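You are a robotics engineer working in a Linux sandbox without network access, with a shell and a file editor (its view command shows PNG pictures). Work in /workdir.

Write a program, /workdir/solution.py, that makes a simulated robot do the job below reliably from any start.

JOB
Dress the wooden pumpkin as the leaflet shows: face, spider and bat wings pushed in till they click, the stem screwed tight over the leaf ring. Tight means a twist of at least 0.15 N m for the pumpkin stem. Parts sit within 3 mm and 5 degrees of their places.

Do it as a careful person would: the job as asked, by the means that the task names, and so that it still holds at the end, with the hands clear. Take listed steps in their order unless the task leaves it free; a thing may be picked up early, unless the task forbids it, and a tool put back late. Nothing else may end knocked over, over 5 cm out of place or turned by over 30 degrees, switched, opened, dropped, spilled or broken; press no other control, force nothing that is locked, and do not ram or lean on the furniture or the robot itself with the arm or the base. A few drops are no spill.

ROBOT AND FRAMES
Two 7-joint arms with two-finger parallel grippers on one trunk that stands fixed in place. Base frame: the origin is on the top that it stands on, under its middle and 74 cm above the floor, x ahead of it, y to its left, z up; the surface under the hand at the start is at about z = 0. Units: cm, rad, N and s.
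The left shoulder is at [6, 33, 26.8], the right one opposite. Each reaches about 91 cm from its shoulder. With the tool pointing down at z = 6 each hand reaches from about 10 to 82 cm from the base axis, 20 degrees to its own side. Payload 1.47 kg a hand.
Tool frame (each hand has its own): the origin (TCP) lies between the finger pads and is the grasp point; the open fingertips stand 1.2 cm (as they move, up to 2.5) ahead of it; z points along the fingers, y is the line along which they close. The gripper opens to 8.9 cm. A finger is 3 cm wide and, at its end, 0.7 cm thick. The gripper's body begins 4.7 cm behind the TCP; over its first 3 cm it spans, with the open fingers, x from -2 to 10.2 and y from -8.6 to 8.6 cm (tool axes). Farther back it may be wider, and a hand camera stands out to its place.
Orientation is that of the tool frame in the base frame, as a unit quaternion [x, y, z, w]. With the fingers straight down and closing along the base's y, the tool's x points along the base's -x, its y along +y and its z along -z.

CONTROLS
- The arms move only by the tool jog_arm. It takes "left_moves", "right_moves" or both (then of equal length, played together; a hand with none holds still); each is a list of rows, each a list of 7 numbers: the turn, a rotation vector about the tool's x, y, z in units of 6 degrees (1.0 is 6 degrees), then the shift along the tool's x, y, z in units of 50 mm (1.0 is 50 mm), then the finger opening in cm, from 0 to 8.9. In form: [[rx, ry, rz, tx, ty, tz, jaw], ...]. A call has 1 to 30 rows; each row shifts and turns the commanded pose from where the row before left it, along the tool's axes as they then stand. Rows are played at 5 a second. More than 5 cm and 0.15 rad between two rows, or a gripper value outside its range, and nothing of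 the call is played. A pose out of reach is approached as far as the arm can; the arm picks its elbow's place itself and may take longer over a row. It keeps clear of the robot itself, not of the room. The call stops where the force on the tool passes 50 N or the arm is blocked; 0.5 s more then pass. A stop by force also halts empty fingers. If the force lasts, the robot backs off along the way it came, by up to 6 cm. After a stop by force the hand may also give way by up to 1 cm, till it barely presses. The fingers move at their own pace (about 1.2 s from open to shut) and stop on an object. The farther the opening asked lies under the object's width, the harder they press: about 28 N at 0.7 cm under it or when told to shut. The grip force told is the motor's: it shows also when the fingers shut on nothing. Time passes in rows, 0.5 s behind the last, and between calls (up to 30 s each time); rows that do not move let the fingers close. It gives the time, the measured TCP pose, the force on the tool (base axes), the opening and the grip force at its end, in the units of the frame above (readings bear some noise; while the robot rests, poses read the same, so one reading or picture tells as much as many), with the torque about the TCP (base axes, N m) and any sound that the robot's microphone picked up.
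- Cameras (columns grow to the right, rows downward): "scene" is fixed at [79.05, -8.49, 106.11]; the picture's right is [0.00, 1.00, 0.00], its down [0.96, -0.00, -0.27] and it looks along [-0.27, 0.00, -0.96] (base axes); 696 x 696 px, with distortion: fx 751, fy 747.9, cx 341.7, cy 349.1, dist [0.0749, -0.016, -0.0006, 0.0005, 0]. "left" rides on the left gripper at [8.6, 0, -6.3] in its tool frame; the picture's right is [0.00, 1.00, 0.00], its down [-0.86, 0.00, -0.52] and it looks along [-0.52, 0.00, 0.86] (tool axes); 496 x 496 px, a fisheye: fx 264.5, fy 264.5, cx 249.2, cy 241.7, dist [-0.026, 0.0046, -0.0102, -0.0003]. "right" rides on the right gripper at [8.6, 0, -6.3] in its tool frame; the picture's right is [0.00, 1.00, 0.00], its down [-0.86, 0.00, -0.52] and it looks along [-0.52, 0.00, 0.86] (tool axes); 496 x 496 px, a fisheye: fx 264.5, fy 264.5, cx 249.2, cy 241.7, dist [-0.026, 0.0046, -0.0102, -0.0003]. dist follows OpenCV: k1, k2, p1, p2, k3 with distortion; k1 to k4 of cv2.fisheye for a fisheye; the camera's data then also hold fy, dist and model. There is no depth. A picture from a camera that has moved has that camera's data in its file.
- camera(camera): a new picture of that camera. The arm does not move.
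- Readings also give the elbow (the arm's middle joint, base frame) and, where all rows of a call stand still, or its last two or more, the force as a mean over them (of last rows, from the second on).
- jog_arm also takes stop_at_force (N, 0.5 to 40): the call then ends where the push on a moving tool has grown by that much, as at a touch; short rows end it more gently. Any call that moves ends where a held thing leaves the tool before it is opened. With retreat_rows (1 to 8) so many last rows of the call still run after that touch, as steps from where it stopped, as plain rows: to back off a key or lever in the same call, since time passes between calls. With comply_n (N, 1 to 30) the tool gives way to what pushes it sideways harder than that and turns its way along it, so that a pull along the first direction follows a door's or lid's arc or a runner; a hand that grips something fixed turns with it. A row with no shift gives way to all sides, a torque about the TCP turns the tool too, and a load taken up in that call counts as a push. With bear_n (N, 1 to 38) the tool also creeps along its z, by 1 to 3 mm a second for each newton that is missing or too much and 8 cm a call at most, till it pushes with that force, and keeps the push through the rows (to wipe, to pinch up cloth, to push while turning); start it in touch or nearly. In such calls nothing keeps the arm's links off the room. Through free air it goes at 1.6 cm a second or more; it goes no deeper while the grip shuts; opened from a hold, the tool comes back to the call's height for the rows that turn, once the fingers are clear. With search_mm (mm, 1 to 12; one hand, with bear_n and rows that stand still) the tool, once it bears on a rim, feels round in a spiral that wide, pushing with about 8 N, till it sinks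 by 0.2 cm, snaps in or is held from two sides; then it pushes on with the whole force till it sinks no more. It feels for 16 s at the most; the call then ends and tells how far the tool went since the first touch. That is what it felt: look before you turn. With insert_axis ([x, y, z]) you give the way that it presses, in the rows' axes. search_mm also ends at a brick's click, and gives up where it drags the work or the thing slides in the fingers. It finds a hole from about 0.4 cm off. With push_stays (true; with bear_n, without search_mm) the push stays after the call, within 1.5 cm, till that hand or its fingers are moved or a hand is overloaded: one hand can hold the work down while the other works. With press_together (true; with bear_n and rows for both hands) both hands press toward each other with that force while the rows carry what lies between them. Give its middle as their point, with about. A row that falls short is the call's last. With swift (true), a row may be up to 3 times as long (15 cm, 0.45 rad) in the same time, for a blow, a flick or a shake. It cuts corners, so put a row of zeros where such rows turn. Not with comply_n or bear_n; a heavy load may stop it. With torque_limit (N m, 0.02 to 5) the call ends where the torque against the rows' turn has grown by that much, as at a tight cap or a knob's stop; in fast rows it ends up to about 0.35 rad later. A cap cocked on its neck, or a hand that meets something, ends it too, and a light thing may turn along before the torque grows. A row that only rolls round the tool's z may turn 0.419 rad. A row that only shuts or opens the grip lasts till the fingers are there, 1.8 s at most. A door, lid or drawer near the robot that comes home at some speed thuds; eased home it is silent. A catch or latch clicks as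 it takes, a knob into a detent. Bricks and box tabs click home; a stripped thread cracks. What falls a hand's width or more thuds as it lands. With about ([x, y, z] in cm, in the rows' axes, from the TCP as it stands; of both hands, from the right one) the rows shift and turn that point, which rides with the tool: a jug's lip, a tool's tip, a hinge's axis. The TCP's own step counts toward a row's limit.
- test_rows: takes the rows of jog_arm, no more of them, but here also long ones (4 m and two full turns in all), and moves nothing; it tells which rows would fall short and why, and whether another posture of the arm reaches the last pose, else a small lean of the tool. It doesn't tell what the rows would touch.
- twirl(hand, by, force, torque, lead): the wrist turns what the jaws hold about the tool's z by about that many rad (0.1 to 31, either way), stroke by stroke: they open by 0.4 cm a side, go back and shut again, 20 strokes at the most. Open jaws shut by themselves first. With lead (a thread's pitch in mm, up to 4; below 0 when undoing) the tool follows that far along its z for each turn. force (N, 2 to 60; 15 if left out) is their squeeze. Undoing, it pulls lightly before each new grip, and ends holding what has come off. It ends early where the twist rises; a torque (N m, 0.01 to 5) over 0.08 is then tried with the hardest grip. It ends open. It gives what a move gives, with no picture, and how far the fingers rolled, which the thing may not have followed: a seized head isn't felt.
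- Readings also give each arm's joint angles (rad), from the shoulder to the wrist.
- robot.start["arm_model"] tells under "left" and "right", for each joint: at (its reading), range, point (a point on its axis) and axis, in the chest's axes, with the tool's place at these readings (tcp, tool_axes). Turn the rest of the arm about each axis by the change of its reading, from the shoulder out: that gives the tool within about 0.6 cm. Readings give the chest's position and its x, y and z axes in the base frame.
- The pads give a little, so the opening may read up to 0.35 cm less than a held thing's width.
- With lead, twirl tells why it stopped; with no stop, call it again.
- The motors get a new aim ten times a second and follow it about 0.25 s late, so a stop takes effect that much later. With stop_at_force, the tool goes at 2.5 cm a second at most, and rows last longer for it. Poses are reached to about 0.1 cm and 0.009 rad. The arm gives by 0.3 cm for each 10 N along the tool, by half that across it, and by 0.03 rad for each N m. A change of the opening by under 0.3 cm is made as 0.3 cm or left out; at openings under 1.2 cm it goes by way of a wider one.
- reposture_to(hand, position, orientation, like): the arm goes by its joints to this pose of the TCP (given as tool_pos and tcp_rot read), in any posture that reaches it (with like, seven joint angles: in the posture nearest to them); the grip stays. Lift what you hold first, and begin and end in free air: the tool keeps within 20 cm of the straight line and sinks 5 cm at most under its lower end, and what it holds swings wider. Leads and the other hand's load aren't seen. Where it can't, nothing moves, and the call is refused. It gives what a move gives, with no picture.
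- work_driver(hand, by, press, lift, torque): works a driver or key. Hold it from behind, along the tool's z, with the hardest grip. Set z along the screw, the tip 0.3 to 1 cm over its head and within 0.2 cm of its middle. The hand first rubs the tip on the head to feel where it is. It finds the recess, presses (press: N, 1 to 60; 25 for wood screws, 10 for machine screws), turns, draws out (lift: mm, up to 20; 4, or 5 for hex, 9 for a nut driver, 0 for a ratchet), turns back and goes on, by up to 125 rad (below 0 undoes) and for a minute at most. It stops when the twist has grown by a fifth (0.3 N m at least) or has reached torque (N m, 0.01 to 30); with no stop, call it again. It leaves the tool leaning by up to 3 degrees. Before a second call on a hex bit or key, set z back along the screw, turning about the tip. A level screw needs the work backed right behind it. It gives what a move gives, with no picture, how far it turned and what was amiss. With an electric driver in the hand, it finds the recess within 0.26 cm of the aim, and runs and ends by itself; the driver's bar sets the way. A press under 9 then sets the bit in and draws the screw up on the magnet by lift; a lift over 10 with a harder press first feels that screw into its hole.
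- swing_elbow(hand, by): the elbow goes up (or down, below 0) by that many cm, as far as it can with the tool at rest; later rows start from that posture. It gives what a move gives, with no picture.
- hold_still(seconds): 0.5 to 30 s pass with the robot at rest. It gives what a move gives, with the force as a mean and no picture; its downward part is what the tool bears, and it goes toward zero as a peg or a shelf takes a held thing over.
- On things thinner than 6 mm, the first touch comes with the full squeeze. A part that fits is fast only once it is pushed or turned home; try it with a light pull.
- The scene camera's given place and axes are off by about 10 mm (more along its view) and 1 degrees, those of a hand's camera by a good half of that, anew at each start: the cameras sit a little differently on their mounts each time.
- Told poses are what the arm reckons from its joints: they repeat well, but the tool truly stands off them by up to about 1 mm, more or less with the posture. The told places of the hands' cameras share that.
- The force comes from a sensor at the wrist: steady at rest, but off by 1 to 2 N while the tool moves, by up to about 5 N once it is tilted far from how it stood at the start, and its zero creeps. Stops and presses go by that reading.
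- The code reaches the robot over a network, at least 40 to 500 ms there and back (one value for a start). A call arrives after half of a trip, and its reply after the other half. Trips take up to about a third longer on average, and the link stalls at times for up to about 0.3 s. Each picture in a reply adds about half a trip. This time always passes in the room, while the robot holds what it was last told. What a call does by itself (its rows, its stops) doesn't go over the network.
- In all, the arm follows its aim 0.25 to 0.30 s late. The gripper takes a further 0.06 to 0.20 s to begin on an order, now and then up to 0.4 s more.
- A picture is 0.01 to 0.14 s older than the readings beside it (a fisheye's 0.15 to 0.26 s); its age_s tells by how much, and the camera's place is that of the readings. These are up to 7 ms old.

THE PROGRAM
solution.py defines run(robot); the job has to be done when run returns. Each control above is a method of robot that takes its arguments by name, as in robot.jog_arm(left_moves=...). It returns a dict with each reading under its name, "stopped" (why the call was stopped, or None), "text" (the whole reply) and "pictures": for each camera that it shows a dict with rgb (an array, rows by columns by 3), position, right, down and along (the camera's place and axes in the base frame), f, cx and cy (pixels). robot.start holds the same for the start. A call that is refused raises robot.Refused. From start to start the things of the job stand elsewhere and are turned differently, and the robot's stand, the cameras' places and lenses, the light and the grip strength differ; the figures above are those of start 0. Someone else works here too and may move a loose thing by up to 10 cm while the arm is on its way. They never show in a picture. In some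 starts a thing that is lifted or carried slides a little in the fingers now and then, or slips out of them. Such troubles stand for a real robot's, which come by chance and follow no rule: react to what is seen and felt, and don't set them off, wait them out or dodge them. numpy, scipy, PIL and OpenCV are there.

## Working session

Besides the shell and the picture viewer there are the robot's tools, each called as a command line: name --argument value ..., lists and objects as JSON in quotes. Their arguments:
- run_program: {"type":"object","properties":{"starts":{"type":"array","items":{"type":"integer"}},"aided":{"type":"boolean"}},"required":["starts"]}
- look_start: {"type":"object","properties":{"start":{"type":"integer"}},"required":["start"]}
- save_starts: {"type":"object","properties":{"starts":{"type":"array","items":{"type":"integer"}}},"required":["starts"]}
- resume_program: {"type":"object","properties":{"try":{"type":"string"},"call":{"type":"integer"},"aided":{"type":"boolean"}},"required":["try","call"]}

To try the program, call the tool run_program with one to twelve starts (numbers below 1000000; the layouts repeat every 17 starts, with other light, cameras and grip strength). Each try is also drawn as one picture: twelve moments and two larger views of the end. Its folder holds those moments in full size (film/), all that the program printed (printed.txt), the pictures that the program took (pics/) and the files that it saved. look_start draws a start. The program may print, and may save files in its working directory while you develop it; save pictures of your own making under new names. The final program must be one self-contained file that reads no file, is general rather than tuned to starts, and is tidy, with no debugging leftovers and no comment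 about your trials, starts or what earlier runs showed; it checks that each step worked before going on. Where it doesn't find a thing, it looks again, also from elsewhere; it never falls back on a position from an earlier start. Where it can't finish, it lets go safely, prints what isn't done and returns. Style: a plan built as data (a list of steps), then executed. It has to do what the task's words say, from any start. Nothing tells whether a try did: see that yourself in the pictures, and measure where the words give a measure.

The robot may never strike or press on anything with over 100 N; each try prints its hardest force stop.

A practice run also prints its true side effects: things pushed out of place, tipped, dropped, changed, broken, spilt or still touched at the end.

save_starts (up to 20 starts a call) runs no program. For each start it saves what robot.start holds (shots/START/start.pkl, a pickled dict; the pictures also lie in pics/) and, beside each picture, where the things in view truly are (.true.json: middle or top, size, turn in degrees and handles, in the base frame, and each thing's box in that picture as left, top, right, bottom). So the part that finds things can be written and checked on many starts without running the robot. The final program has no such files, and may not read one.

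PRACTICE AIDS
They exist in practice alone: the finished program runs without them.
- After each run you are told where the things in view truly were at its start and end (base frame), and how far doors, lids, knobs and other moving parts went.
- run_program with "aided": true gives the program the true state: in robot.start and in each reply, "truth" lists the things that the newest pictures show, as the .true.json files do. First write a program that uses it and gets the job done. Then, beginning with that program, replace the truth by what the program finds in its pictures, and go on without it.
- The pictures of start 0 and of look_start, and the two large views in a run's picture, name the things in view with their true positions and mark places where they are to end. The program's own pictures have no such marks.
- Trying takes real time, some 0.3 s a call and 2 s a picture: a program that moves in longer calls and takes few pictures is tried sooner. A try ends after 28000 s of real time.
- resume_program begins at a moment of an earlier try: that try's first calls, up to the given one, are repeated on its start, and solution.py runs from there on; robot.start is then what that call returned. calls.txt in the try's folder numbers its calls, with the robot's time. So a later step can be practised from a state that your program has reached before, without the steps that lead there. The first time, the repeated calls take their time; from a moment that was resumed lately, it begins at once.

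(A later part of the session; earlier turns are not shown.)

```bash
cd /workdir/dev; cat m00_head.py m10_geom.py m20_shapes.py m25_toy.py
```

```text
"""Dress the wooden peg pumpkin as its leaflet shows."""

import collections
import contextlib
import copy
import functools
import itertools
import time

import cv2
import numpy as np
from scipy import ndimage, signal
from scipy.optimize import linear_sum_assignment
from scipy.sparse.csgraph import dijkstra
from scipy.spatial import ConvexHull, cKDTree
from scipy.spatial.distance import cdist
from scipy.spatial.transform import Rotation

# ---------------------------------------------------------------- geometry

HANDS = ("left", "right")
X, Y, Z = np.eye(3)


def other(hand):
    return HANDS[hand == "left"]


def side_of(hand):
    return 1.0 if hand == "left" else -1.0


def first(items):
    return items[0]


def unless(allowed):
    """No cost where something is allowed, and an endless one where it is not."""
    return np.where(allowed, 0.0, np.inf)


def unit(v):
    v = np.asarray(v, float)
    return v / np.maximum(np.linalg.norm(v, axis=-1, keepdims=True), 1e-12)


def wrap(angle):
    return (angle + np.pi) % (2 * np.pi) - np.pi


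def heading(angle):
    return np.array([np.cos(angle), np.sin(angle), 0.0])


def turn(vector):
    return Rotation.from_rotvec(vector).as_matrix()


def turn_vector(R):
    return Rotation.from_matrix(R[..., :3, :3]).as_rotvec()


def pose(R=None, p=(0.0, 0.0, 0.0)):
    T = np.eye(4)
    if R is not None:
        T[:3, :3] = R
    T[:3, 3] = p
    return T


def shift(p):
    return pose(None, p)


def spin(vector):
    return pose(turn(vector))


def inv(T):
    return pose(T[:3, :3].T, -T[:3, :3].T @ T[:3, 3])


def apply(T, points):
    return np.asarray(points, float) @ T[:3, :3].T + T[:3, 3]


def carry(poses, points):
    """The points as placed by each of many poses."""
    poses = np.asarray(poses)
    return points @ np.swapaxes(poses[..., :3, :3], -1, -2) + poses[..., None, :3, 3]


def frame(z, x):
    """Axes with the given z, and x as near to the given one as can be."""
    z = unit(z)
    x = unit(np.asarray(x, float) - z * np.dot(x, z))
    return np.column_stack([x, np.cross(z, x), z])


def nudge(T, step):
    """The pose shifted by step[:3] and turned by step[3:], in its own axes."""
    return T @ pose(turn(step[3:]), step[:3])


def gap(A, B):
    """Distance and angle between two poses."""
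    D = inv(A) @ B
    return np.linalg.norm(D[:3, 3]), np.linalg.norm(turn_vector(D))


def between(A, B, share):
    D = inv(A) @ B
    return A @ pose(turn(turn_vector(D) * share), D[:3, 3] * share)


def yaw_of(T):
    return np.arctan2(T[1, 0], T[0, 0])


def upright(x, y, yaw, z=0.0):
    return pose(turn(Z * yaw), (x, y, z))


def downward(p, yaw):
    """Tool pose with the fingers down and the camera toward the heading yaw."""
    return pose(frame(-Z, heading(yaw)), p)
# ---------------------------------------------------------------- shapes

AIR, DARK, WHITE, PEG, ORANGE, HOLE, PURPLE, GREEN, BROWN, WOOD, PAPER, TEAL, UNKNOWN = range(13)


class Shape:
    """A solid made of convex pieces, each given as (material, points)."""

    def __init__(self, pieces, spacing=0.14):
        self.pieces = [(material, np.asarray(points, float)) for material, points in pieces]
        self.materials = np.array([material for material, _ in pieces])
        self.hulls = [ConvexHull(points) for _, points in self.pieces]
        planes = [np.unique(hull.equations.round(7), axis=0) for hull in self.hulls]
        self.planes = np.vstack(planes)
        self.starts = np.cumsum([0] + [len(p) for p in planes[:-1]])
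        self.corners = np.vstack([hull.points[hull.vertices] for hull in self.hulls])
        self.middle = (self.corners.min(0) + self.corners.max(0)) / 2
        self.half = self.corners.max(0) - self.middle
        self.radius = np.linalg.norm(self.corners - self.middle, axis=1).max()
        self.spacing = spacing
        head = np.vstack([points for material, points in self.pieces if material != PEG])
        self.head = (head.min(0) + head.max(0)) / 2

    def edges(self):
        """Dots along all edges: place, direction, the two faces' normals, material, length."""
        rows = []
        for material, hull in zip(self.materials, self.hulls):
            for face, k in np.argwhere(hull.neighbors > np.arange(len(hull.neighbors))[:, None]):
                n1, n2 = hull.equations[[face, hull.neighbors[face, k]], :3]
                if n1 @ n2 < 0.99999:
                    a, b = hull.points[np.delete(hull.simplices[face], k)]
                    length = np.linalg.norm(b - a)
                    count = max(1, round(length / self.spacing))
                    rest = [*unit(b - a), *n1, *n2, material, length / count]
                    rows += [[*(a + (b - a) * (i + 0.5) / count), *rest] for i in range(count)]
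        rows = np.array(rows)
        return (*np.split(rows[:, :12], 4, axis=1), rows[:, 12].astype(int), rows[:, 13])

    def skin(self):
        """Points spread over the surface."""
        step, points = 2 * self.spacing, []
        for hull in self.hulls:
            for a, b, c in hull.points[hull.simplices]:
                n = int(max(np.linalg.norm([a - b, b - c, c - a], axis=1)) / step * 1.5) + 1
                i, j = np.triu_indices(n + 1)
                points.append(a + np.outer(i, b - a) / n + np.outer(n - j, c - a) / n)
        points = np.vstack([self.edges[0], *points])
        spread = np.unique(np.round(points / step), axis=0, return_index=True)[1]
        return np.vstack([np.unique(self.corners, axis=0), points[spread]])

    def fences(self):
        """Each piece's faces, with more planes laid against its corners."""
        ways = unit(np.delete(box(*[(-1, 0, 1)] * 3), 13, axis=0))
        faces = np.split(self.planes, self.starts[1:])
        return np.vstack([np.r_[own, np.c_[ways, -(points @ ways.T).max(0)]]
                          for own, (_, points) in zip(faces, self.pieces)]).T.copy()

    def rests(self):
        """The directions that point down in the ways that the solid can lie on a table."""
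        weights = [hull.volume for hull in self.hulls]
        arms = self.corners - np.average([points.mean(0) for _, points in self.pieces], 0, weights)
        faces = np.unique(ConvexHull(arms).equations.round(5), axis=0)
        rocked = unit(faces[:, None, :3] + 0.01 * np.r_[np.eye(3), -np.eye(3)])
        return faces[((rocked @ arms.T).max(2) > -faces[:, 3:] - 1e-4).all(1), :3]

    def distance(self, points):
        """A close lower bound of each point's distance from the solid; below zero inside it."""
        starts = self.starts + 26 * np.arange(len(self.starts))
        found = [np.maximum.reduceat(some @ self.fences[:3] + self.fences[3], starts, axis=1).min(1)
                 for some in np.array_split(points.reshape(-1, 3), points.size // 1500 + 1)]
        return np.concatenate(found).reshape(points.shape[:-1])

    def cast(self, eye, rays):
        """How far each ray goes until it meets the solid, and the material that it meets."""
        depth, material = np.full(len(rays), np.inf), np.full(len(rays), AIR)
        near = np.linalg.norm(np.cross(self.middle - eye, rays), axis=1) < self.radius
        if near.any():
            slope = rays[near] @ self.planes[:, :3].T + 1e-12
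            t = -(self.planes[:, :3] @ eye + self.planes[:, 3]) / slope
            enter = np.maximum.reduceat(np.where(slope < 0, t, 0.0), self.starts, axis=1)
            leave = np.minimum.reduceat(np.where(slope > 0, t, np.inf), self.starts, axis=1)
            enter[(enter >= leave) | (enter <= 0)] = np.inf
            depth[near] = enter.min(1)
            material[near] = np.where(np.isfinite(depth[near]), self.materials[enter.argmin(1)], AIR)
        return depth, material


def box(x, y, z):
    return np.array(list(itertools.product(x, y, z)), float)


def prism(outline, low, high):
    return np.array([(x, y, z) for x, y in outline for z in (low, high)], float)


def lathe(profile, sides=24, phase=0.0):
    angles = phase + np.arange(sides) * 2 * np.pi / sides
    return np.array([r * heading(a) + z * Z for r, z in profile for a in angles])


def oblong(half_x, half_y, rounding=0.0):
    corner = [(half_x, half_y) + rounding * (heading(a)[:2] - 1) for a in np.linspace(0, np.pi / 2, 4)]
    return np.unique([point * (x, y) for point in corner for x in (-1, 1) for y in (-1, 1)], axis=0)


def disc(radius):
    return lathe([(radius, 0.0)], 20)[:, :2]


def room_round(solids, centres, radii=0.0, enough=3.0):
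    """How far balls stay from the table and from (shape, pose) pairs."""
    radii = np.broadcast_to(radii, centres.shape[:-1])
    room = np.minimum(centres[..., 2] - radii, enough)
    for shape, T in solids:
        local = (centres - T[:3, 3]) @ T[:3, :3]
        near = (np.abs(local - shape.middle) - shape.half).max(-1) < radii + enough
        if near.any():
            room[near] = np.minimum(room[near], shape.distance(local[near]) - radii[near])
    return room
# ---------------------------------------------------------------- the toy
# A part's frame lies under its head on the peg's axis: z points out of the pumpkin and y upward on it.

PEG_LENGTH, CROWN, STUD_TOP, RING_HEIGHT, STEM_HEIGHT, BOARD_TOP = 1.6, 12.2, 14.2, 0.9, 3.6, 2.2


def socket(azimuth, elevation, radius, height, aside=0.0):
    """A hole's frame in the pumpkin's, whose face looks along -y."""
    azimuth, elevation = np.radians([azimuth, elevation])
    normal = heading(azimuth) * np.cos(elevation) + Z * np.sin(elevation)
    return pose(frame(normal, np.cross(Z, normal)), heading(azimuth) * radius + Z * height) @ shift(X * aside)


FACE = socket(-90, 32, 5.52, 7.58)
HOLES = {
    "nose": (FACE, oblong(0.545, 0.39)),
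    "mouth": (FACE @ shift((0, -2.9, 0)), oblong(0.945, 0.39)),
    "left eye": (FACE @ shift((2.9, 2.3, 0)), disc(0.535)),
    "right eye": (FACE @ shift((-2.9, 2.3, 0)), disc(0.535)),
    "spider": (socket(42.3, 51.8, 5.84, 10.59), disc(0.535)),
    "left wing": (socket(0, 25, 7.85, 8.14, -0.4), oblong(0.45, 0.66)),
    "right wing": (socket(180, 25, 7.85, 8.14, 0.4), oblong(0.45, 0.66)),
}
SEATS = {**{name: seat for name, (seat, _) in HOLES.items()},
         "leaf ring": shift(CROWN * Z), "stem": shift((CROWN + RING_HEIGHT) * Z)}


def kind_of(name):
    return name.split()[-1]


@functools.lru_cache(maxsize=None)
def pumpkin_shape(fitted):
    """The pumpkin with the named parts on it."""
    body = lathe([(8.6 * np.cos(a), 6.1 + 6.8 * np.sin(a)) for a in np.linspace(-1.12, 1.12, 9)], 20)
    for seat in [shift(CROWN * Z)] + [seat for seat, _ in HOLES.values()]:
        body -= np.maximum((body - seat[:3, 3]) @ seat[:3, 2], 0)[:, None] * seat[:3, 2]
    pieces = [(ORANGE, body), (PEG, prism(disc(0.495), CROWN - 0.1, STUD_TOP))]
    pieces += [(HOLE, apply(seat, prism(rim, -0.005, 0.01))) for name, (seat, rim) in HOLES.items() if name not in fitted]
    for name in fitted:
        own = [(UNKNOWN, prism(disc(2.9), 0, 0.8)), (GREEN, prism(disc(2.0), 0.8, RING_HEIGHT))]
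        own = own if name == "leaf ring" else SHAPES[kind_of(name)].pieces
        pieces += [(material, apply(SEATS[name], points)) for material, points in own if material != PEG]
    return Shape(pieces)


def pegged(rim, *head):
    return Shape([(PEG, prism(rim, -PEG_LENGTH, 0.02)), *head], 0.1)


def mouth_shape():
    cuts = [[(2.77 * x, 0.45 + 0.68 * x * x), (2.77 * x, -1.18 + 1.27 * x * x)] for x in np.linspace(-1, 1, 7)]
    lips = [(DARK, prism(a + b, 0, 1.33)) for a, b in zip(cuts, cuts[1:])]
    teeth = [(WHITE, box((0.46 * s, 1.34 * s), (-0.24, 0.47), (1.3, 1.35))) for s in (-1, 1)]
    return pegged(oblong(0.88, 0.34), *lips, *teeth)


def spider_paint():
    """Rings of dots on the spider's back, and how bright its painted legs and eyes make each."""
    rings = [(1.28, 0.2), (1.28, 0.7), (1.26, 1.05), (1.19, 1.3), (1.06, 1.5), (0.93, 1.66), (0.75, 1.78)]
    dots = lathe(rings, 180).reshape(len(rings), 180, 3)
    around = np.arctan2(dots[..., 1], dots[..., 0])
    legs = (np.cos(10 * around) < -0.6) & (np.abs(np.cos(around)) > 0.3) & (dots[..., 2] > 0.45)
    eyes = np.min([np.linalg.norm(dots - (x, -0.87, 1.67), axis=2) for x in (-0.3, 0.3)], axis=0) < 0.23
    return dots, np.maximum(0.4 * legs, eyes)


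def wing_shape():
    rim = np.array([(1.05, 0), (1.78, 2.0), (2.72, 3.6), (2.17, 5.4), (0.35, 7.0), (-0.1, 5.8), (-1.4, 5.27),
                    (-0.98, 4.1), (-1.95, 3.0), (-1.12, 2.05), (-1.6, 0.93), (-1.07, 0)])
    plates = [(0, 1, 9, 10, 11), (1, 2, 3, 7, 8, 9), (2, 3, 5, 6, 7), (2, 3, 4, 5), (0, 1, 7, 9)]
    return pegged(oblong(0.4, 0.6), *[(PURPLE, np.roll(prism(rim[list(p)], -0.58, 0.58), 1, axis=1)) for p in plates])


def ring_shape():
    leaf = list(zip(np.linspace(-np.pi / 6, np.pi / 6, 7), (2.07, 2.35, 2.69, 2.89, 2.69, 2.35, 2.07)))
    leaves = [[(0, 0)] + [radius * heading(a + k * np.pi / 3)[:2] for a, radius in leaf] for k in range(6)]
    return Shape([(GREEN, prism(rim, 0, RING_HEIGHT)) for rim in leaves + [disc(2.0)]]
                 + [(UNKNOWN, prism(disc(0.55), -0.01, RING_HEIGHT + 0.01))])


def stem_shape():
    profile = [(1.42, 0), (1.27, 1.2), (1.22, 2.45), (1.29, 3.48), (0.9, STEM_HEIGHT)]
    return Shape([(BROWN, lathe(stretch, 20)) for stretch in (profile[:2], profile[1:3], profile[2:])]
                 + [(UNKNOWN, prism(disc(0.55), -0.01, 0.01))])


PARTS = {**dict.fromkeys(("nose", "mouth", "eye", "spider"), (DARK, WHITE)),
         "wing": (PURPLE,), "ring": (GREEN,), "stem": (BROWN,)}
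ROUND = ("eye", "spider", "ring", "stem")
PEGGED = ("nose", "mouth", "eye", "spider", "wing")
SHAPES = {
    "nose": pegged(oblong(0.48, 0.33), (DARK, prism([(-1.14, -0.87), (1.14, -0.87), (-0.36, 0.87), (0.36, 0.87)], 0, 1.3))),
    "mouth": mouth_shape(),
    "eye": pegged(disc(0.49), (WHITE, lathe([(1.35, 0), (1.35, 1.19), (1.21, 1.33)], 20)),
                  (DARK, prism(disc(0.73), 1.3, 1.34))),
    "spider": pegged(disc(0.49), (DARK, lathe([(1.28, 0), (1.28, 0.95), (1.19, 1.3), (0.95, 1.65), (0.4, 1.9)], 16))),
    "wing": wing_shape(),
    "ring": ring_shape(),
    "stem": stem_shape(),
    "leaflet": Shape([(PAPER, np.vstack([prism(oblong(21, 9.65), 0, 0.3), box((-21, 21), (4.3, 9.65), (26.5,))]))], 0.5),
    "board": Shape([(WOOD, prism(oblong(10.03, 13.02, 1.2), 0, BOARD_TOP))], 0.4),
    "board top": Shape([(WOOD, prism(oblong(10.03, 13.02, 1.2), 2.05, 2.1))], 0.4),
    "bin": Shape([(TEAL, np.vstack([prism(oblong(11.77, 10.54, 2.18), 7.0, 7.3), prism(oblong(11.2, 10.0, 2.0), 0, 0.1)])),
                  (UNKNOWN, prism(oblong(10.7, 9.5, 1.5), 7, 7.4))], 0.5),
}
```

```bash
cd /workdir/dev; cat m40_arm.py m45_grip.py
```

```text
# ---------------------------------------------------------------- arms and hands

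WIDE = 8.8
PAD = 1.5


def fingertip(opening):
    """How far the fingertips stand ahead of the TCP."""
    return np.sqrt(5.5 ** 2 - (opening / 2 - 0.9) ** 2) - 3.08


@functools.lru_cache(maxsize=None)
def gripper_in_steps(millimetres):
    h, tip = millimetres / 20, fingertip(millimetres / 10)
    out = min(h + 5.1, 8.7)
    finger = [np.vstack([box((0.16 - x, x - 0.16), y, (end,)), box((-x, x), y, (end - 0.16, tip - 3.9))])
              for x, y, end in ((PAD, (h + 0.2, h + 0.7), tip), (PAD - 0.05, (h, h + 0.25), tip - 0.12))]
    finger.append(box((-0.78, 0.78), (h + 0.2, h + 1.35), (tip - 4.3, tip - 1.15)))
    knuckle = np.vstack([box((-1.55, 1.55), (h, h + 1.9), (tip - 3.6,)), box((-1.4, 1.4), (0.5, 4.0), (-7.0,)),
                         box((-0.8, 0.8), (out,), (-3.5 - 0.4 * h, -7.2)), box((-0.8, 0.8), (5.0,), (-8.6,))])
    body = [np.vstack([box((-2.2, 2.2), (-4.5, 4.5), (-4.6,)), box((-2.2, 2.2), (-5.1, 5.1), (-5.5, -11.0)),
                       lathe([(4.0, -12.0), (4.0, -18.0)], 8)]),
            box((-5.6, -2.5), (-1.7, 1.7), (-11.6, -7.9)),
            apply(MOUNT, box((-1.7, 1.7), (-1.7, 1.7), (-2.9, -1.0))),
            np.vstack([box((3.5,), (-0.6, 0.6), (-12.6, -11.2)), box((9.0,), (-0.6, 0.6), (-9.6, -8.4))])]
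    half = [(DARK, piece) for piece in finger] + [(UNKNOWN, knuckle)]
    return Shape(half + [(material, piece * (1, -1, 1)) for material, piece in half] + [(UNKNOWN, p) for p in body], 0.2)


def gripper(opening):
    return gripper_in_steps(int(round(10 * max(opening, 0.0))))


def hand_balls(opening):
    """Balls (x, y, z, radius) that cover a hand, in its tool frame."""
    h, tip = opening / 2, fingertip(opening)
    half = [(x, h + y, tip - 0.1, 0.1) for x in (-1.35, 1.35) for y in (0.15, 0.6)]
    half += [(x, h + 0.35, tip - 0.38, 0.38) for x in (-1.13, -0.57, 0, 0.57, 1.13)]
    half += [(x, h + 0.35, tip - back, 0.4) for x in (-1.13, 1.13) for back in (1.0, 1.6, 2.3, 3.0)]
    half += [(x, h + 0.8, tip - back, 0.62) for x in (-0.3, 0.3) for back in (1.6, 2.4, 3.2)]
    half += [(x, y, -5.6, 1.2) for x in (-1.15, 1.15) for y in (0.8, 2.3, 3.7)]
    half += [(0, h + 1.6, tip - 5.2, 1.9), (0, min(h + 3.3, 6.8), -5.2 - 0.25 * h, 2.2),
             (0, 3.0, -7.8, 2.8), (0, 0.8, -7.8, 2.8), (0, 1.7, -11.5, 4.0)]
    middle = [(0, 0, -15.5, 5.0), (-4.0, 0, -9.8, 2.8), (9.4, 0, -7.6, 2.6), (6.3, 0, -10.3, 1.8)]
    return np.vstack([half, np.array(half) * (1, -1, 1, 1), middle])


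def hand_room(solids, tools, openings):
    """How far an empty hand stays from the table and the solids, for each tool pose with its opening."""
    room, openings = np.zeros(len(tools)), np.broadcast_to(openings, len(tools))
    for opening in np.unique(openings):
        balls, rows = hand_balls(opening), openings == opening
        room[rows] = room_round(solids, carry(tools[rows], balls[:, :3]), balls[:, 3], 2.0).min(-1)
    return room


class Arm:
    """Kinematics and bulk of one arm. All methods work on batches of postures."""

    # Balls round the links of the upright arm: link, x and z from the shoulder, radius.
    BULK = [(1, 0, 0, 9), (1, 0, 9, 7.5), (1, 0, 17, 6), (2, 2, 24, 7), (2, 5.3, 29.3, 9), (3, 0, 35, 8),
            (3, -2.5, 42, 6), (3, -2.5, 48, 5.5), (4, -2.5, 53, 6.5), (4, -2.5, 58, 8), (4, -2.5, 63.5, 8.5),
            (5, -9, 64, 6), (5, -10.1, 68.5, 5)]
    SEEDS = [(0, 0.2, swivel, 1.8, roll, bend, 0) for swivel in (0, -0.8, 0.8)
             for roll, bend in ((0, 1.0), (-1.5, 1.2), (1.5, 1.2), (0, -0.8))]

    def __init__(self, model, chest):
        self.at = np.array(model["at"])
        self.low, self.high = np.array(model["range"]).T
        self.low[3] = 0.45
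        self.points = apply(chest, model["point"])
        self.axes = unit(np.array(model["axis"]) @ chest[:3, :3].T)
        self.tool = chest @ pose(frame(model["tool_axes"][2], model["tool_axes"][0]), model["tcp"])
        self.skew = np.cross(np.eye(3), self.axes[:, None, :])
        self.shoulder = self.points[0]
        straight = self.links(np.zeros(7))[0]
        self.owners = [link for link, *_ in self.BULK]
        self.centres = np.array([apply(inv(straight[k]), self.shoulder + (x, 0, z)) for k, x, z, _ in self.BULK])
        self.radii = np.array([radius for *_, radius in self.BULK], float)

    def links(self, q):
        """How each link is displaced from the model's posture."""
        d = (np.atleast_2d(q) - self.at)[:, :, None, None]
        R = np.eye(3) + np.sin(d) * self.skew + (1 - np.cos(d)) * (self.skew @ self.skew)
        A = np.zeros(R.shape[:2] + (4, 4))
        A[..., :3, :3] = R
        A[..., :3, 3] = self.points - np.einsum("njab,jb->nja", R, self.points)
        A[..., 3, 3] = 1
        for j in range(1, 7):
            A[:, j] = A[:, j - 1] @ A[:, j]
        return A

    def forward(self, q):
        return self.links(q)[:, 6] @ self.tool

    def balls(self, q, hand):
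        """Centres and radii of the links' balls followed by the given ones of the hand."""
        A = self.links(q)[:, self.owners + [6] * len(hand)]
        centres = np.vstack([self.centres, apply(self.tool, hand[:, :3])])
        return np.einsum("njab,jb->nja", A[..., :3, :3], centres) + A[..., :3, 3], np.r_[self.radii, hand[:, 3]]

    def strain(self, q):
        """How awkward postures are, and the slope of that."""
        squeeze = np.maximum(0, 0.6 - (self.high - q)) - np.maximum(0, 0.6 - (q - self.low))
        ease = np.array([0.05, 0.2, 0.5, 0, 0.05, 0, 0])
        flipped = np.minimum(q - 0.3, 0) * np.eye(7)[5]
        return (4 * squeeze ** 2 + ease * q ** 2 + flipped ** 2).sum(-1), 8 * squeeze + 2 * ease * q + 2 * flipped

    def solve(self, goals, q, rounds, relax=0.0, wrapping=False):
        """Postures near q that reach the goals, and whether they do."""
        for _ in range(rounds):
            A = self.links(q)
            T = A[:, 6] @ self.tool
            axes = np.einsum("njab,jb->nja", A[..., :3, :3], self.axes)
            points = np.einsum("njab,jb->nja", A[..., :3, :3], self.points) + A[..., :3, 3]
            Jt = np.concatenate([np.cross(axes, T[:, None, :3, 3] - points) / 30, axes], 2)
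            J = Jt.transpose(0, 2, 1)
            miss = np.c_[(goals[..., :3, 3] - T[:, :3, 3]) / 30,
                         turn_vector(goals[..., :3, :3] @ T[:, :3, :3].transpose(0, 2, 1))]
            drift = -relax * self.strain(q)[1][..., None]
            step = (drift + Jt @ np.linalg.solve(J @ Jt + 1e-3 * np.eye(6), miss[..., None] - J @ drift))[..., 0]
            q = q + step * np.minimum(1, 0.6 / np.maximum(np.abs(step).max(1, keepdims=True), 1e-9))
            if wrapping:
                q = np.c_[np.clip(q, self.low + 0.1, self.high - 0.1)[:, :6], wrap(q[:, 6])]
            else:
                q = np.clip(q, self.low + 0.1, self.high - 0.1)
        return q, np.linalg.norm(miss, axis=1) < 3e-3

    def reach(self, goals, near):
        """Many postures for each of the goals: the goal's number and the posture."""
        seeds = np.tile(np.vstack([self.SEEDS, near]), (len(goals), 1, 1))
        wrists = goals[:, :3, 3] - 24 * goals[:, :3, 2] - self.shoulder
        seeds[:, :-1, 0] = np.arctan2(wrists[:, 1:2], wrists[:, :1]) * np.sign(self.axes[0, 2]) - seeds[:, :-1, 2]
        which = np.repeat(np.arange(len(goals)), seeds.shape[1])
        q = self.solve(goals[which], seeds.reshape(-1, 7), 8, wrapping=True)[0]
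        q = self.solve(goals[which], q, 10, relax=0.15)[0]
        q, good = self.solve(goals[which], q, 5)
        return which[good], q[good]
# ---------------------------------------------------------------- ways to hold a part

# A block inside a part that the pads can press from two sides: the closing axis and the ranges of x, y and z.
# A shaky one meets the pads only with its corners.
Pinch = collections.namedtuple("Pinch", "axis x y z shaky", defaults=[False])


def peg_pinches(x, y, top):
    return [Pinch(axis, (-x, x), (-y, y), (-PEG_LENGTH, high)) for axis, high in ((X, 0), (Y, 0), (Z, top))]


def round_pinch(radius, low, high):
    return Pinch(X, (-radius, radius), (0, 0), (low, high))


PINCHES = {
    "nose": [Pinch(Y, (-0.36, 0.36), (-0.89, 0.89), (0, 1.3)), Pinch(X, (-1.19, 1.19), (-0.87, 0.1), (0, 1.3), True),
             *peg_pinches(0.48, 0.33, 1.35)],
    "mouth": [Pinch(X, (-2.79, 2.79), (0.1, 1.1), (0, 1.3)), Pinch(Y, (-0.3, 0.3), (-1.2, 1.2), (0, 1.3)),
              *[Pinch(Z, (1.6 * s, 2.6 * s), (0, 0.7), (0, 1.35)) for s in (-1, 1)], *peg_pinches(0.88, 0.34, 1.35)],
    "eye": [round_pinch(1.33, 0, 1.2), round_pinch(0.49, -PEG_LENGTH, 0), peg_pinches(0.33, 0.33, 1.35)[2]],
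    "spider": [round_pinch(1.29, 0, 1.1), round_pinch(0.49, -PEG_LENGTH, 0), peg_pinches(0.25, 0.25, 1.9)[2]],
    "wing": [Pinch(X, (-0.6, 0.6), (-0.6, 1.2), (1.5, 4.5)), peg_pinches(0.4, 0.6, 0)[1]],
    "ring": [round_pinch(2.82, 0, RING_HEIGHT)],
    "stem": [round_pinch(1.25, 1.8, STEM_HEIGHT), round_pinch(1.36, 0, 1.4)],
}
# How high over a part's base the fingers have to stay while they fit it.
FREE_FOOT = {**dict.fromkeys(PEGGED, 0.33), "wing": 1.2, "ring": 0.17, "stem": 1.7}
# In how many ways a part may be turned on its seat.
TURNS = {**dict.fromkeys(PEGGED, 1), "eye": 24, "ring": 6, "stem": 12}
LETTING_GO = 0.9
GRIP = np.dtype([("tool", float, (4, 4)), ("width", float), ("opening", float), ("cost", float),
                 ("fitting", bool), ("passing", bool)])


def rate_grip(kind, block, width, tool):
    """The cost of a grip on a block, and whether it may serve to fit the part or to pass it on; None if it is none."""
    tip = fingertip(width)
    x, y, z = apply(inv(tool), SHAPES[kind].skin).T
    under = (np.abs(x) < PAD + 0.27) & (z < tip + 0.27)
    if (under & (np.abs(y) > width / 2 + 0.1)).any() or z.min() < -4.0:
        return None
    x, _, z = apply(inv(tool), block).T
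    inset = np.minimum(PAD - np.abs(x), tip - z)
    if inset.max() < 0.38:
        return None
    span = np.hypot(np.ptp(x[inset > 0.1]), np.ptp(z[inset > 0.1]))
    heights = apply(tool, box((-PAD, PAD), (-width / 2, width / 2), (tip - 4, tip)))[:, 2]
    fitting = heights.min() > FREE_FOOT[kind] and tool[2, 2] < -0.85
    cost = 2 * ramp(inset.max(), 0.8, 0.3) + 2 * ramp(span, 1.2, 0.2) - 0.15 * span + 0.2 * abs(x.mean())
    passing = heights.max() < FREE_FOOT[kind] - 0.4
    hindrance = 2.5 * np.hypot(*tool[:2, 2]) if fitting else 1.5 * ramp(heights.min(), -0.1, -0.6) * (not passing)
    return cost + hindrance, fitting, passing


@functools.lru_cache(maxsize=None)
def grips(kind):
    """Tool poses, in a part's frame, in which the fingers hold it."""
    rows = []
    for axis, *ranges, shaky in PINCHES[kind]:
        block = np.unique(box(*[np.linspace(*ends, 9) for ends in ranges]), axis=0)
        width = np.ptp(block @ axis)
        level = pose(frame(np.roll(axis, 1), np.roll(axis, 2)), block.mean(0))
        rolls = [spin(Z * k * np.pi / 12) for k in range(12 if kind in ROUND and axis[0] else 1)]
        for angle, aside, depth in box(np.arange(24) * np.pi / 12, (-1.3, -1, -0.6, 0, 0.6, 1, 1.3),
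                                       (-0.15, 0.05, 0.26, 0.5, 0.8, 1.3)):
            tool = level @ spin(Y * angle) @ shift((aside, 0, depth - fingertip(width)))
            rating = rate_grip(kind, block, width, tool)
            if rating:
                cost, *uses = (rating[0] + 6, False, False) if shaky else rating
                rows += [(roll @ tool * (flip, flip, 1, 1), width, width + slack, cost + extra, *uses)
                         for roll in rolls for flip in (1, -1) for slack, extra in ((1.4, 0.0), (0.7, 0.8))]
    return np.array(rows, GRIP).view(np.recarray)


def cheapest(options, count):
    """The cheapest grips, only one for each way of turning the hand."""
    options = options[np.argsort(options.cost, kind="stable")]
    looks = np.round(options.tool[:, :3, :3].reshape(-1, 9) * 9.3).astype(int)
    return options[np.sort(np.unique(looks, axis=0, return_index=True)[1])[:count]]


def seats_of(name):
    count = TURNS[kind_of(name)]
    return np.array([SEATS[name] @ spin(Z * 2 * np.pi * k / count) for k in range(count)])


def facing(T):
    """The heading of a pose's z axis."""
    return np.arctan2(T[1, 2], T[0, 2])


def handle(fitted):
    """The TCP's height and the width where the pumpkin is held from above."""
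    width = 2.7 if "stem" in fitted else 1.0
    return CROWN + RING_HEIGHT * ("leaf ring" in fitted) + 0.25 + fingertip(width), width


def seat_room(name, fitted, tool, width):
    """For each turn of a part on its seat, how far the hand stays from the pumpkin and the hand that holds that."""
    tools = seats_of(name) @ tool
    pumpkin = [(pumpkin_shape(tuple(each for each in fitted if each != name)), np.eye(4))]
    room = np.minimum(hand_room(pumpkin, tools, width), hand_room(pumpkin, tools, width + LETTING_GO))
    if name in HOLES:
        height, thickness = handle(fitted)
        holders = [downward(height * Z, facing(SEATS[name]) + side * np.pi / 2) for side in (-1, 1)]
        beside = np.max([hand_room([(gripper(thickness), T)], tools, width) for T in holders], 0)
        over_boards = hand_room([], shift(-BOARD_TOP * Z) @ tools, width)
        room = np.min([room, beside - 0.7, over_boards - 0.7], 0)
    return np.where(tools[:, 2, 2] < -0.25, room, -1.0)


def takeovers(options, tool, width):
    """Those of the grips with which a second hand can take a part that is held with the given tool pose."""
    aloft = shift(50 * Z)
    giver = [(gripper(opening), aloft @ tool) for opening in (width, width + LETTING_GO)]
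    room = np.min([hand_room(giver, aloft @ options.tool @ shift(-back * Z), opening)
                   for back, opening in ((0, options.width), (0, options.opening), (3, options.opening))], axis=0)
    return options[room > 0.35]
```

```bash
cd /workdir/dev; cat m50_rig.py m60_scout.py
```

```text
# ---------------------------------------------------------------- the robot in its room

PICTURE_AGE = 0.35
EMPTY = 0.3


class Setback(Exception):
    """A step did not work out; it may be tried again."""


class Thing:
    """Something on the table. While a hand carries it, its pose is relative to that hand's tool."""

    def __init__(self, kind, shape, place):
        self.kind, self.shape, self.pose = kind, shape, place
        self.carrier = None


class Rig:
    """Moves the robot, keeping it clear of the things that it knows of."""

    def __init__(self, robot):
        self.robot = robot
        self.reading = robot.start
        chest = pose(np.array(robot.start["chest axes"]).T, robot.start["chest position"])
        self.arms = {hand: Arm(robot.start["arm_model"][hand], chest) for hand in HANDS}
        self.jaw = dict.fromkeys(HANDS, WIDE)
        self.mount = dict.fromkeys(HANDS, MOUNT)
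        self.sightings = {hand: [] for hand in HANDS}
        self.things = []
        self.settled = True
        self.clicked = False
        self.random = np.random.default_rng(0)
        posts = [(0, 0, 6.0, 120)] + [(*arm.shoulder[:2], 7.0, 18) for arm in self.arms.values()]
        self.stand = Shape([(UNKNOWN, lathe([(r, 0), (r, top)], 8) + (x, y, 0)) for x, y, r, top in posts], 2)

    # -- readings

    def call(self, name, **arguments):
        self.reading = getattr(self.robot, name)(**arguments)
        self.settled = False
        self.clicked |= any("heard" in line and "snap" in line for line in self.reading["text"].splitlines())
        for hand in HANDS:
            if self.load(hand) and self.opening(hand) < EMPTY:
                self.lose(self.load(hand), "has slipped out")
        return self.reading

    def told_tool(self, hand):
        R = Rotation.from_quat(self.reading[f"{hand}_tcp_rot"]).as_matrix()
        return pose(R, self.reading[f"{hand}_tool_pos"])

    def tool(self, hand):
        """The tool's pose, with the readings' offset from the hand camera's place taken out."""
        T = self.told_tool(hand)
        if not self.sightings[hand]:
            return T
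        told, seen = np.array(self.sightings[hand][-20:]).transpose(1, 0, 2, 3)
        if np.allclose(T[:3, :3], told[-1, :3, :3], atol=0.003) and gap(T, told[-1])[0] < 0.025:
            return seen[-1]
        lean = turn_vector(seen[:, :3, :3] @ told[:, :3, :3].transpose(0, 2, 1)).mean(0)
        return pose(turn(lean) @ T[:3, :3], T[:3, 3] + (seen - told)[:, :3, 3].mean(0))

    def joints(self, hand):
        return np.array(self.reading[f"{hand}_joint angles"])

    def opening(self, hand):
        return self.reading[f"{hand}_grip_width"]

    def force(self, hand):
        return np.array(self.reading.get(f"{hand}_mean force", self.reading[f"{hand}_contact_force"]))

    def picture(self, hand):
        if not self.settled:
            time.sleep(PICTURE_AGE)
            self.settled = True
        view = View(self.robot.camera(camera=hand)["pictures"][hand], self.mount[hand])
        self.sightings[hand].append((self.told_tool(hand), view.tool))
        view.covers = [solid for each in HANDS for solid in self.hand_solids(each)]
        return view

    # -- what is where

    def lose(self, thing, why):
        """Forget where a thing is, so that it will be sought anew."""
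        self.things.remove(thing)
        if thing.kind == "pumpkin":
            reach = np.hypot(*thing.shape.corners[:, :2].T).max() + 10
            self.things.append(Thing("unseen", Shape([(UNKNOWN, prism(disc(reach), 0, 14.5))], 2), thing.pose))
        raise Setback(f"the {thing.kind} {why}")

    def place_of(self, thing):
        return self.tool(thing.carrier) @ thing.pose if thing.carrier else thing.pose

    def load(self, hand):
        return next((thing for thing in self.things if thing.carrier == hand), None)

    def solids(self, *but):
        return [(thing.shape, thing.pose) for thing in self.things if thing.carrier is None and thing not in but]

    def hand_solids(self, hand):
        load, tool = self.load(hand), self.tool(hand)
        return [(gripper(self.opening(hand)), tool)] + ([(load.shape, tool @ load.pose)] if load else [])

    def bulk(self, hand):
        balls, load = hand_balls(self.opening(hand)), self.load(hand)
        if load is None:
            return balls
        cells = np.unique(np.round(load.shape.skin / 1.2), axis=0) * 1.2
        return np.vstack([balls, np.c_[apply(load.pose, cells), np.full(len(cells), 0.6)]])

    def clearance(self, hand, tools, solids=None):
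        """How far a hand and its load would stay from the things, or from other solids, at each of the tool poses."""
        balls = self.bulk(hand)
        return room_round(solids or self.solids(), carry(tools, balls[:, :3]), balls[:, 3]).min(-1)

    def room(self, hand, q, balls, partner=None):
        """How far an arm in the postures q stays from the things, from itself and from the other arm."""
        centres, radii = self.arms[hand].balls(q, balls)
        solids = [*self.solids(), (self.stand, np.eye(4))]
        room = room_round(solids, centres[:, 2:], radii[2:]).min(1)
        partner = self.joints(other(hand)) if partner is None else partner
        theirs, sizes = self.arms[other(hand)].balls(partner, self.bulk(other(hand)))
        apart = cdist(centres.reshape(-1, 3), theirs[0]) - sizes
        room = np.minimum(room, (apart.min(1).reshape(len(centres), -1) - radii).min(1))
        inner, outer = slice(0, 8), slice(len(Arm.BULK) - 2, None)
        own = np.linalg.norm(centres[:, inner, None] - centres[:, None, outer], axis=3)
        return np.minimum(room, (own - radii[inner, None] - radii[outer] + 2.5).min((1, 2)))

    # -- planning

    def postures(self, hand, paths, penalties=0.0, partner=None):
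        """For each list of tool poses: the cost and the best posture from which the arm can follow it."""
        arm, now = self.arms[hand], self.joints(hand)
        paths, penalties = np.array(paths), np.broadcast_to(penalties, len(paths))
        costs, best = np.full(len(paths), np.inf), np.zeros((len(paths), 7))
        tried = np.argsort(penalties, kind="stable")[:np.clip(np.isfinite(penalties).sum(), 1, 200)]
        which, starts = arm.reach(paths[tried, 0], now)
        if not len(which):
            return costs, best
        which, q, worst = tried[which], starts, np.zeros(len(which))
        for k in range(paths.shape[1]):
            q, good = arm.solve(paths[which, k], q, 6 if k else 1)
            room = self.room(hand, q, np.zeros((0, 4)), partner)
            worst = np.maximum(worst, np.where(good & (room > 0.5), arm.strain(q)[0] + 0.2 * (3 - room), np.inf))
        worst += 0.08 * np.abs(starts - now).max(1) + penalties[which]
        for i in np.argsort(-worst):
            costs[which[i]], best[which[i]] = worst[i], starts[i]
        return costs, best

    def route(self, hand, goal, shunned):
        """Postures that lead to the goal through free air."""
        arm, start, balls = self.arms[hand], self.joints(hand), self.bulk(hand)
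        ends = np.array([start, goal])
        tools, tight = arm.forward(ends), self.room(hand, ends, balls)
        nodes = [ends]
        for up, back, aside in ((0, 5, 0), (6, 0, 0), (4, 10, 0), (14, 0, 0), (8, 5, 10), (22, 0, 5), (14, 5, 22)):
            raised = shift((0, aside * side_of(hand), up)) @ tools @ shift(-back * Z)
            nodes.append(arm.solve(raised, ends, 8)[0])
        for end in ends:
            nodes += [[np.r_[0, -0.3, 0, 2.0, 0, 1.4, end[6]]], [np.r_[end[0], -0.2, 0, 1.7, 0, 1.5, end[6]]]]
        mix = self.random.uniform(size=(40, 1))
        nodes.append(mix * start + (1 - mix) * goal + self.random.normal((0, -0.3, 0, -0.2, 0, 0.2, 0), 0.3, (40, 7)))
        nodes = np.vstack(nodes)
        nodes[2:] = np.clip(nodes[2:], arm.low + 0.12, arm.high - 0.12)
        nodes = np.vstack([ends, nodes[2:][self.room(hand, nodes[2:], balls) > 2.0]])

        def passable(i, j):
            count = int(np.abs(nodes[j] - nodes[i]) @ (60, 60, 45, 55, 25, 27, 11) / 2.0) + 3
            share = np.linspace(0, 1, count)[:, None]
            q = nodes[i] * (1 - share) + nodes[j] * share
            tcp = arm.forward(q)[:, :3, 3]
            if tcp[:, 2].min() < tcp[[0, -1], 2].min() - 3 or tcp[:, 0].max() > max(62, *tcp[[0, -1], 0] + 1):
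                return False
            if np.linalg.norm(tcp - tcp[0] * (1 - share) - tcp[-1] * share, axis=1).max() > 15:
                return False
            away = np.linalg.norm(tcp[:, None] - tools[:, :3, 3], axis=2)
            return (self.room(hand, q, balls) > np.minimum(1.5, (tight - 0.25 + 0.15 * away).min(1))).all()

        costs = np.abs(nodes[:, None] - nodes).max(2) + 1.2
        costs[0, 1] = costs[1, 0] = 0 if shunned else costs[0, 1]
        costs *= self.random.uniform(1, 1 + shunned, costs.shape)
        checked = set()
        for _ in range(400):
            before = dijkstra(costs, indices=0, return_predecessors=True)[1]
            if before[1] < 0:
                break
            path = [1]
            while path[0]:
                path.insert(0, before[path[0]])
            for leg in zip(path, path[1:]):
                if leg not in checked and not passable(*leg):
                    costs[leg] = costs[leg[::-1]] = 0
                    break
                checked.add(leg)
            else:
                return nodes[path[1:]]
        raise Setback(f"the {hand} arm finds no free way")

    # -- moving

    def travel(self, hand, goal):
        """Take an arm to a posture."""
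        for attempt in range(4):
            try:
                for q in self.route(hand, goal, attempt):
                    T = self.arms[hand].forward(q)[0]
                    turned = Rotation.from_matrix(T[:3, :3]).as_quat().tolist()
                    if self.call("reposture_to", hand=hand, position=T[:3, 3].tolist(), orientation=turned,
                                 like=q.tolist())["stopped"]:
                        raise Setback(f"the {hand} arm was stopped on its way")
                return
            except self.robot.Refused:
                continue
        raise Setback(f"the {hand} arm refuses every way")

    def go(self, hand, paths, penalties=0.0):
        """Go to the beginning of the easiest of several tool paths; tells which one that is."""
        costs, postures = self.postures(hand, paths, penalties)
        costs[self.room(hand, postures, self.bulk(hand)) < 0.2] = np.inf
        if not np.isfinite(costs).any():
            raise Setback(f"the {hand} arm cannot get there")
        self.travel(hand, postures[costs.argmin()])
        return costs.argmin()

    def jog(self, hand, *steps, pace=2.0, spin_pace=0.12, rest=0, **options):
        """Move a tool through steps, each a pose relative to the one before; tells whether it got through."""
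        rows = []
        for step in steps:
            vector = turn_vector(step)
            count = int(np.ceil(max(np.linalg.norm(step[:3, 3]) / pace, np.linalg.norm(vector) / spin_pace, 1e-6)))
            rows += [[*vector / count / np.radians(6), *turn(-vector * i / count) @ step[:3, 3] / count / 5]
                     for i in range(count)]
        rows = [[*map(float, row), float(self.jaw[hand])] for row in rows + [[0] * 6] * rest]
        for done in range(0, len(rows), 30):
            if self.call("jog_arm", **{f"{hand}_moves": rows[done:done + 30]}, **options)["stopped"]:
                return False
        return True

    def glide(self, hand, *goals, **options):
        """Move a tool in straight lines through poses, with nothing expected in its way."""
        poses = [self.tool(hand), *goals]
        if not self.jog(hand, *[inv(a) @ b for a, b in zip(poses, goals)], **options):
            raise Setback(f"the {hand} hand was stopped: {self.reading['stopped']}")
        if np.any(np.array(gap(self.tool(hand), goals[-1])) > (0.5, 0.05)):
            raise Setback(f"the {hand} hand fell short")

    def set_jaw(self, hand, opening):
        if opening != self.jaw[hand]:
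            self.jaw[hand] = opening
            self.jog(hand, rest=1)
        return self.opening(hand)

    def let_go(self, hand, back=5.0, way=-Z):
        """Open the fingers a little and draw them back."""
        load = self.load(hand)
        if load:
            load.pose, load.carrier = self.place_of(load), None
        if not self.jaw[hand]:
            self.set_jaw(hand, min(max(self.opening(hand), 0.5) + LETTING_GO, WIDE))
        goal = self.tool(hand) @ shift(back * way)
        for _ in range(3):
            if self.jog(hand, inv(self.tool(hand)) @ goal, pace=1.0):
                break

    def park(self, hand):
        """Bring a hand out of the way of the other."""
        if np.abs(self.joints(hand) - self.parked(hand)).max() > 0.2:
            self.travel(hand, self.parked(hand))

    def parked(self, hand):
        return np.r_[-0.1, -0.35, 0, 2.15, 0, 1.34, np.clip(self.joints(hand)[6], -2, 2)]
# ---------------------------------------------------------------- keeping track of things

# Tool poses from which the left hand's camera overlooks its half of the table: place, heading and lean.
TOUR = [((52, 34, 24), 0, 0), ((50, 24, 20), 130, -25), ((48, 12, 27), 20, -10), ((47, 20, 20), -70, -25)]


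class Scout(Rig):
    """Finds the things with the hands' cameras, and finds them again."""

    def __init__(self, robot):
        super().__init__(robot)
        self.fitted = ()
        self.hints = []
        unseen = {"leaflet": box((10, 28), (-34, 34), (0, 27)), "unseen": box((10, 80), (-70, 70), (0, 14.5))}
        self.things = [Thing(kind, Shape([(UNKNOWN, block)], 2), np.eye(4)) for kind, block in unseen.items()]

    def all_of(self, *kinds):
        return [thing for thing in self.things if thing.kind in kinds]

    def placed(self, *kinds):
        return [(thing.shape, thing.pose) for thing in self.all_of(*kinds)]

    def replace(self, kinds, things):
        self.things = [thing for thing in self.things if thing.kind not in kinds] + things

    def note(self, kind, *poses):
        """Replace what is known of a kind of furniture, if it was found."""
        found = [Thing(kind, SHAPES[kind], T) for T in poses if T is not None]
        if len(found) >= len(self.all_of(kind)):
            self.replace([kind], found)

    @property
    def pumpkin(self):
        return self.all_of("pumpkin")[0]

    @property
    def boards(self):
        return [thing.pose for thing in self.all_of("board")]

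    def loose_kinds(self):
        """The kinds of the parts that should be lying about."""
        kinds = collections.Counter(kind_of(name) for name in SEATS if name not in self.fitted)
        return list((kinds - collections.Counter(thing.kind for thing in self.things if thing.carrier)).elements())

    def tour(self, hand, stray):
        """Pictures of a hand's half of the table; with stray, from other places than usual."""
        views, side = [], side_of(hand)
        self.set_jaw(hand, WIDE)
        for place, yaw, lean in TOUR:
            strays = stray * self.random.uniform((-8, -8, -3, -1.5), (8, 18, 3, 1.5), (1 + 5 * stray, 4))
            paths = [[downward((place + off[:3]) * (1, side, 1), side * np.radians(yaw) + off[3])
                      @ spin(-Y * np.radians(lean))] for off in strays]
            with contextlib.suppress(Setback):
                self.go(hand, paths)
                views.append(self.picture(hand))
        self.park(hand)
        if self.mount[hand] is MOUNT and len(views) > 2:
            mount, support = calibrate(views, gripper(self.opening(hand)))
            dbg('mount', hand, p6(inv(MOUNT) @ mount), support)  #D
            if support > 0.5:
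                self.mount[hand] = mount
                for view in views:
                    view.place = view.tool @ mount
        return views if self.mount[hand] is not MOUNT else []

    def survey(self):
        """Look over the table, and once more from elsewhere if something is missing.

        While a hand holds a part, the other one only seeks the pumpkin.
        """
        for hand in HANDS:
            self.park(hand)
        views, wanted = [], self.loose_kinds()
        hands = [hand for hand in HANDS if not self.load(hand)]
        for stray in (0, 1):
            views += [view for hand in hands for view in self.tour(hand, stray)]
            if len(views) < 3:
                continue
            if len(hands) == 2:
                self.note("leaflet", find_leaflet(views))
                self.note("bin", find_bin(views, self.placed("leaflet")))
            place = find_pumpkin(self.fitted, views, self.placed("leaflet", "bin"))
            if place is None:
                continue
            self.replace(("pumpkin", "unseen"), [Thing("pumpkin", pumpkin_shape(self.fitted), place)])
            if len(hands) == 1:
                break
            covers = self.placed("leaflet", "bin", "pumpkin")
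            self.note("board", *find_boards(views, covers))
            found = find_parts(wanted, views + self.hints, covers, self.boards) if wanted else []
            self.replace(PARTS, [Thing(each.kind, SHAPES[each.kind], each.pose) for each in found if each])
            dbg('survey', *['%s %s' % (t.kind, t.pose[:2, 3].round()) for t in self.things])  #D
            if all(found):
                break
        self.hints = []
        if not self.all_of("pumpkin"):
            raise Setback("the pumpkin is not to be seen")

    def look_at(self, hand, point, earlier=()):
        """A close picture of a point, from another side than the earlier ones."""
        tools = np.array([downward(point + heading(yaw) * out + Z * up, yaw)
                          for yaw, out, up in box(np.arange(12) * np.pi / 6, (0, 4), (8, 11, 15, 19))])
        eyes = (tools @ MOUNT)[:, :3, 3]
        ways, far = unit(eyes - point), np.linalg.norm(eyes - point, axis=1)
        seen = first_hit(self.placed("leaflet", "bin", "pumpkin", "board"), point + 0.3 * Z, ways)[0] > far
        penalties = 0.08 * far + sum(3 * ramp(ways @ unit(view.eye - point), 0.65, 1) for view in earlier)
        self.go(hand, tools[:, None], penalties + 6 * ~seen + unless(self.clearance(hand, tools) > 1.5))
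        return self.picture(hand)

    def locate(self, part):
        """Look closely at a loose part until it is plain how it lies; gives the pictures."""
        point, views = apply(part.pose, part.shape.head), []
        hand = HANDS[int(point[1] < 0)]
        alike = {kind for kind in self.loose_kinds() if PARTS[kind] == PARTS[part.kind]}
        self.park(other(hand))
        self.set_jaw(hand, 4.0)
        for count in range(1, 5):
            views.append(self.look_at(hand, point, views))
            seen = identify(point, alike, views, self.solids(part), self.boards) if count > 1 else []
            dbg('identify', part.kind, *['%s %.2f/%.2f %d' % (s.kind, s.merit, s.support, np.degrees(np.arccos(np.clip(s.pose[2, 2], -1, 1)))) for s in seen[:5]])  #D
            if not seen or seen[0].merit < 0.15 or seen[0].support < 0.45:
                continue
            best = seen[0]
            rival = max([each.merit for each in seen if differ(each, best)], default=0.0)
            if best.kind == part.kind and (rival < 0.7 * best.merit or count == 4):
                part.pose = best.pose
                return views
        self.hints += views
        return self.lose(part, "is not where it was")

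    def follow(self, part, hand, views):
        """Make sure from where a hand is that a loose part has not moved, and refine its place."""
        view = self.picture(hand)
        alone = refit(part.kind, part.pose, [view], self.solids(part), 0.15)
        dbg('follow', alone.support, alone.length, p6(inv(part.pose) @ alone.pose))  #D
        if alone.length > 40 and (alone.support < 0.3 or gap(alone.pose, part.pose)[0] > 0.6):
            raise Setback(f"the {part.kind} has moved")
        views[:] = [each.showing(part.shape, 0.1) for each in views] + [view]
        part.pose = refit(part.kind, part.pose, views, self.solids(part), 0.15).pose

    def check_pumpkin(self, views, least=0.3):
        """Refine the pumpkin's pose."""
        pumpkin = self.pumpkin
        covers, fits = self.solids(pumpkin), []
        for swings in ((0, -0.15, 0.15), (-0.45, -0.3, 0.3, 0.45)):
            fits += [fit_pumpkin(self.fitted, pumpkin.pose @ spin(swing * Z), views, covers) for swing in swings]
            fit = max(fits, key=lambda each: each.support ** 2 * each.length)
            if fit.support > 0.55:
                break
        dbg('pumpkin', fit.support, fit.length, len(fits), p6(inv(pumpkin.pose) @ fit.pose)[[0, 1, 5]], true_of('wooden', fit.pose))  #D
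        if fit.support < least:
            self.lose(pumpkin, "is not where it was")
        pumpkin.pose = fit.pose

    def check_load(self, part, views):
        """Refine how a part sits in its hand, from a picture of that hand and maybe one of the other."""
        tool = self.tool(part.carrier)
        views = [view.showing(part.shape, slack) for view, slack in zip(views, (0.02, 0.15))]
        pivot = tool @ shift(apply(part.pose, part.shape.head))
        for slides in ([(0, 0, 0)], box((0, -0.5, 0.5), (0, -0.5, 0.5), (0, -0.35, 0.35))):
            guesses = [pivot @ pose(turn(Y * tilt), (x, 0, z)) @ inv(pivot) @ tool @ part.pose for x, z, tilt in slides]
            fits = [fit_outline(part.shape, guess, views, (0.15, 0.04, 0.15, 0.01, 0.06, 0.01), tool[:3, :3],
                                self.solids(), centre=part.shape.head) for guess in guesses]
            usual = np.median([each.length for each in fits]) + 1
            fit = max(fits, key=lambda each: each.support * min(each.length / usual, 1) + 0.12 * (each is fits[0]))
            if fit.support > 0.5:
                break
        dbg('load', part.kind, fit.support, fit.length, len(slides), p6(inv(pivot) @ fit.pose @ inv(tool @ part.pose) @ pivot)[[0, 2, 4]], true_of(part.kind, fit.pose))  #D
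        if fit.support > 0.3:
            agreement, turned = spider_turn(fit.pose, views, self.solids(), 0.25) if part.kind == "spider" else (0, None)
            part.pose = inv(tool) @ (turned if agreement > 0.35 else fit.pose)
        return fit.support > 0.3
```

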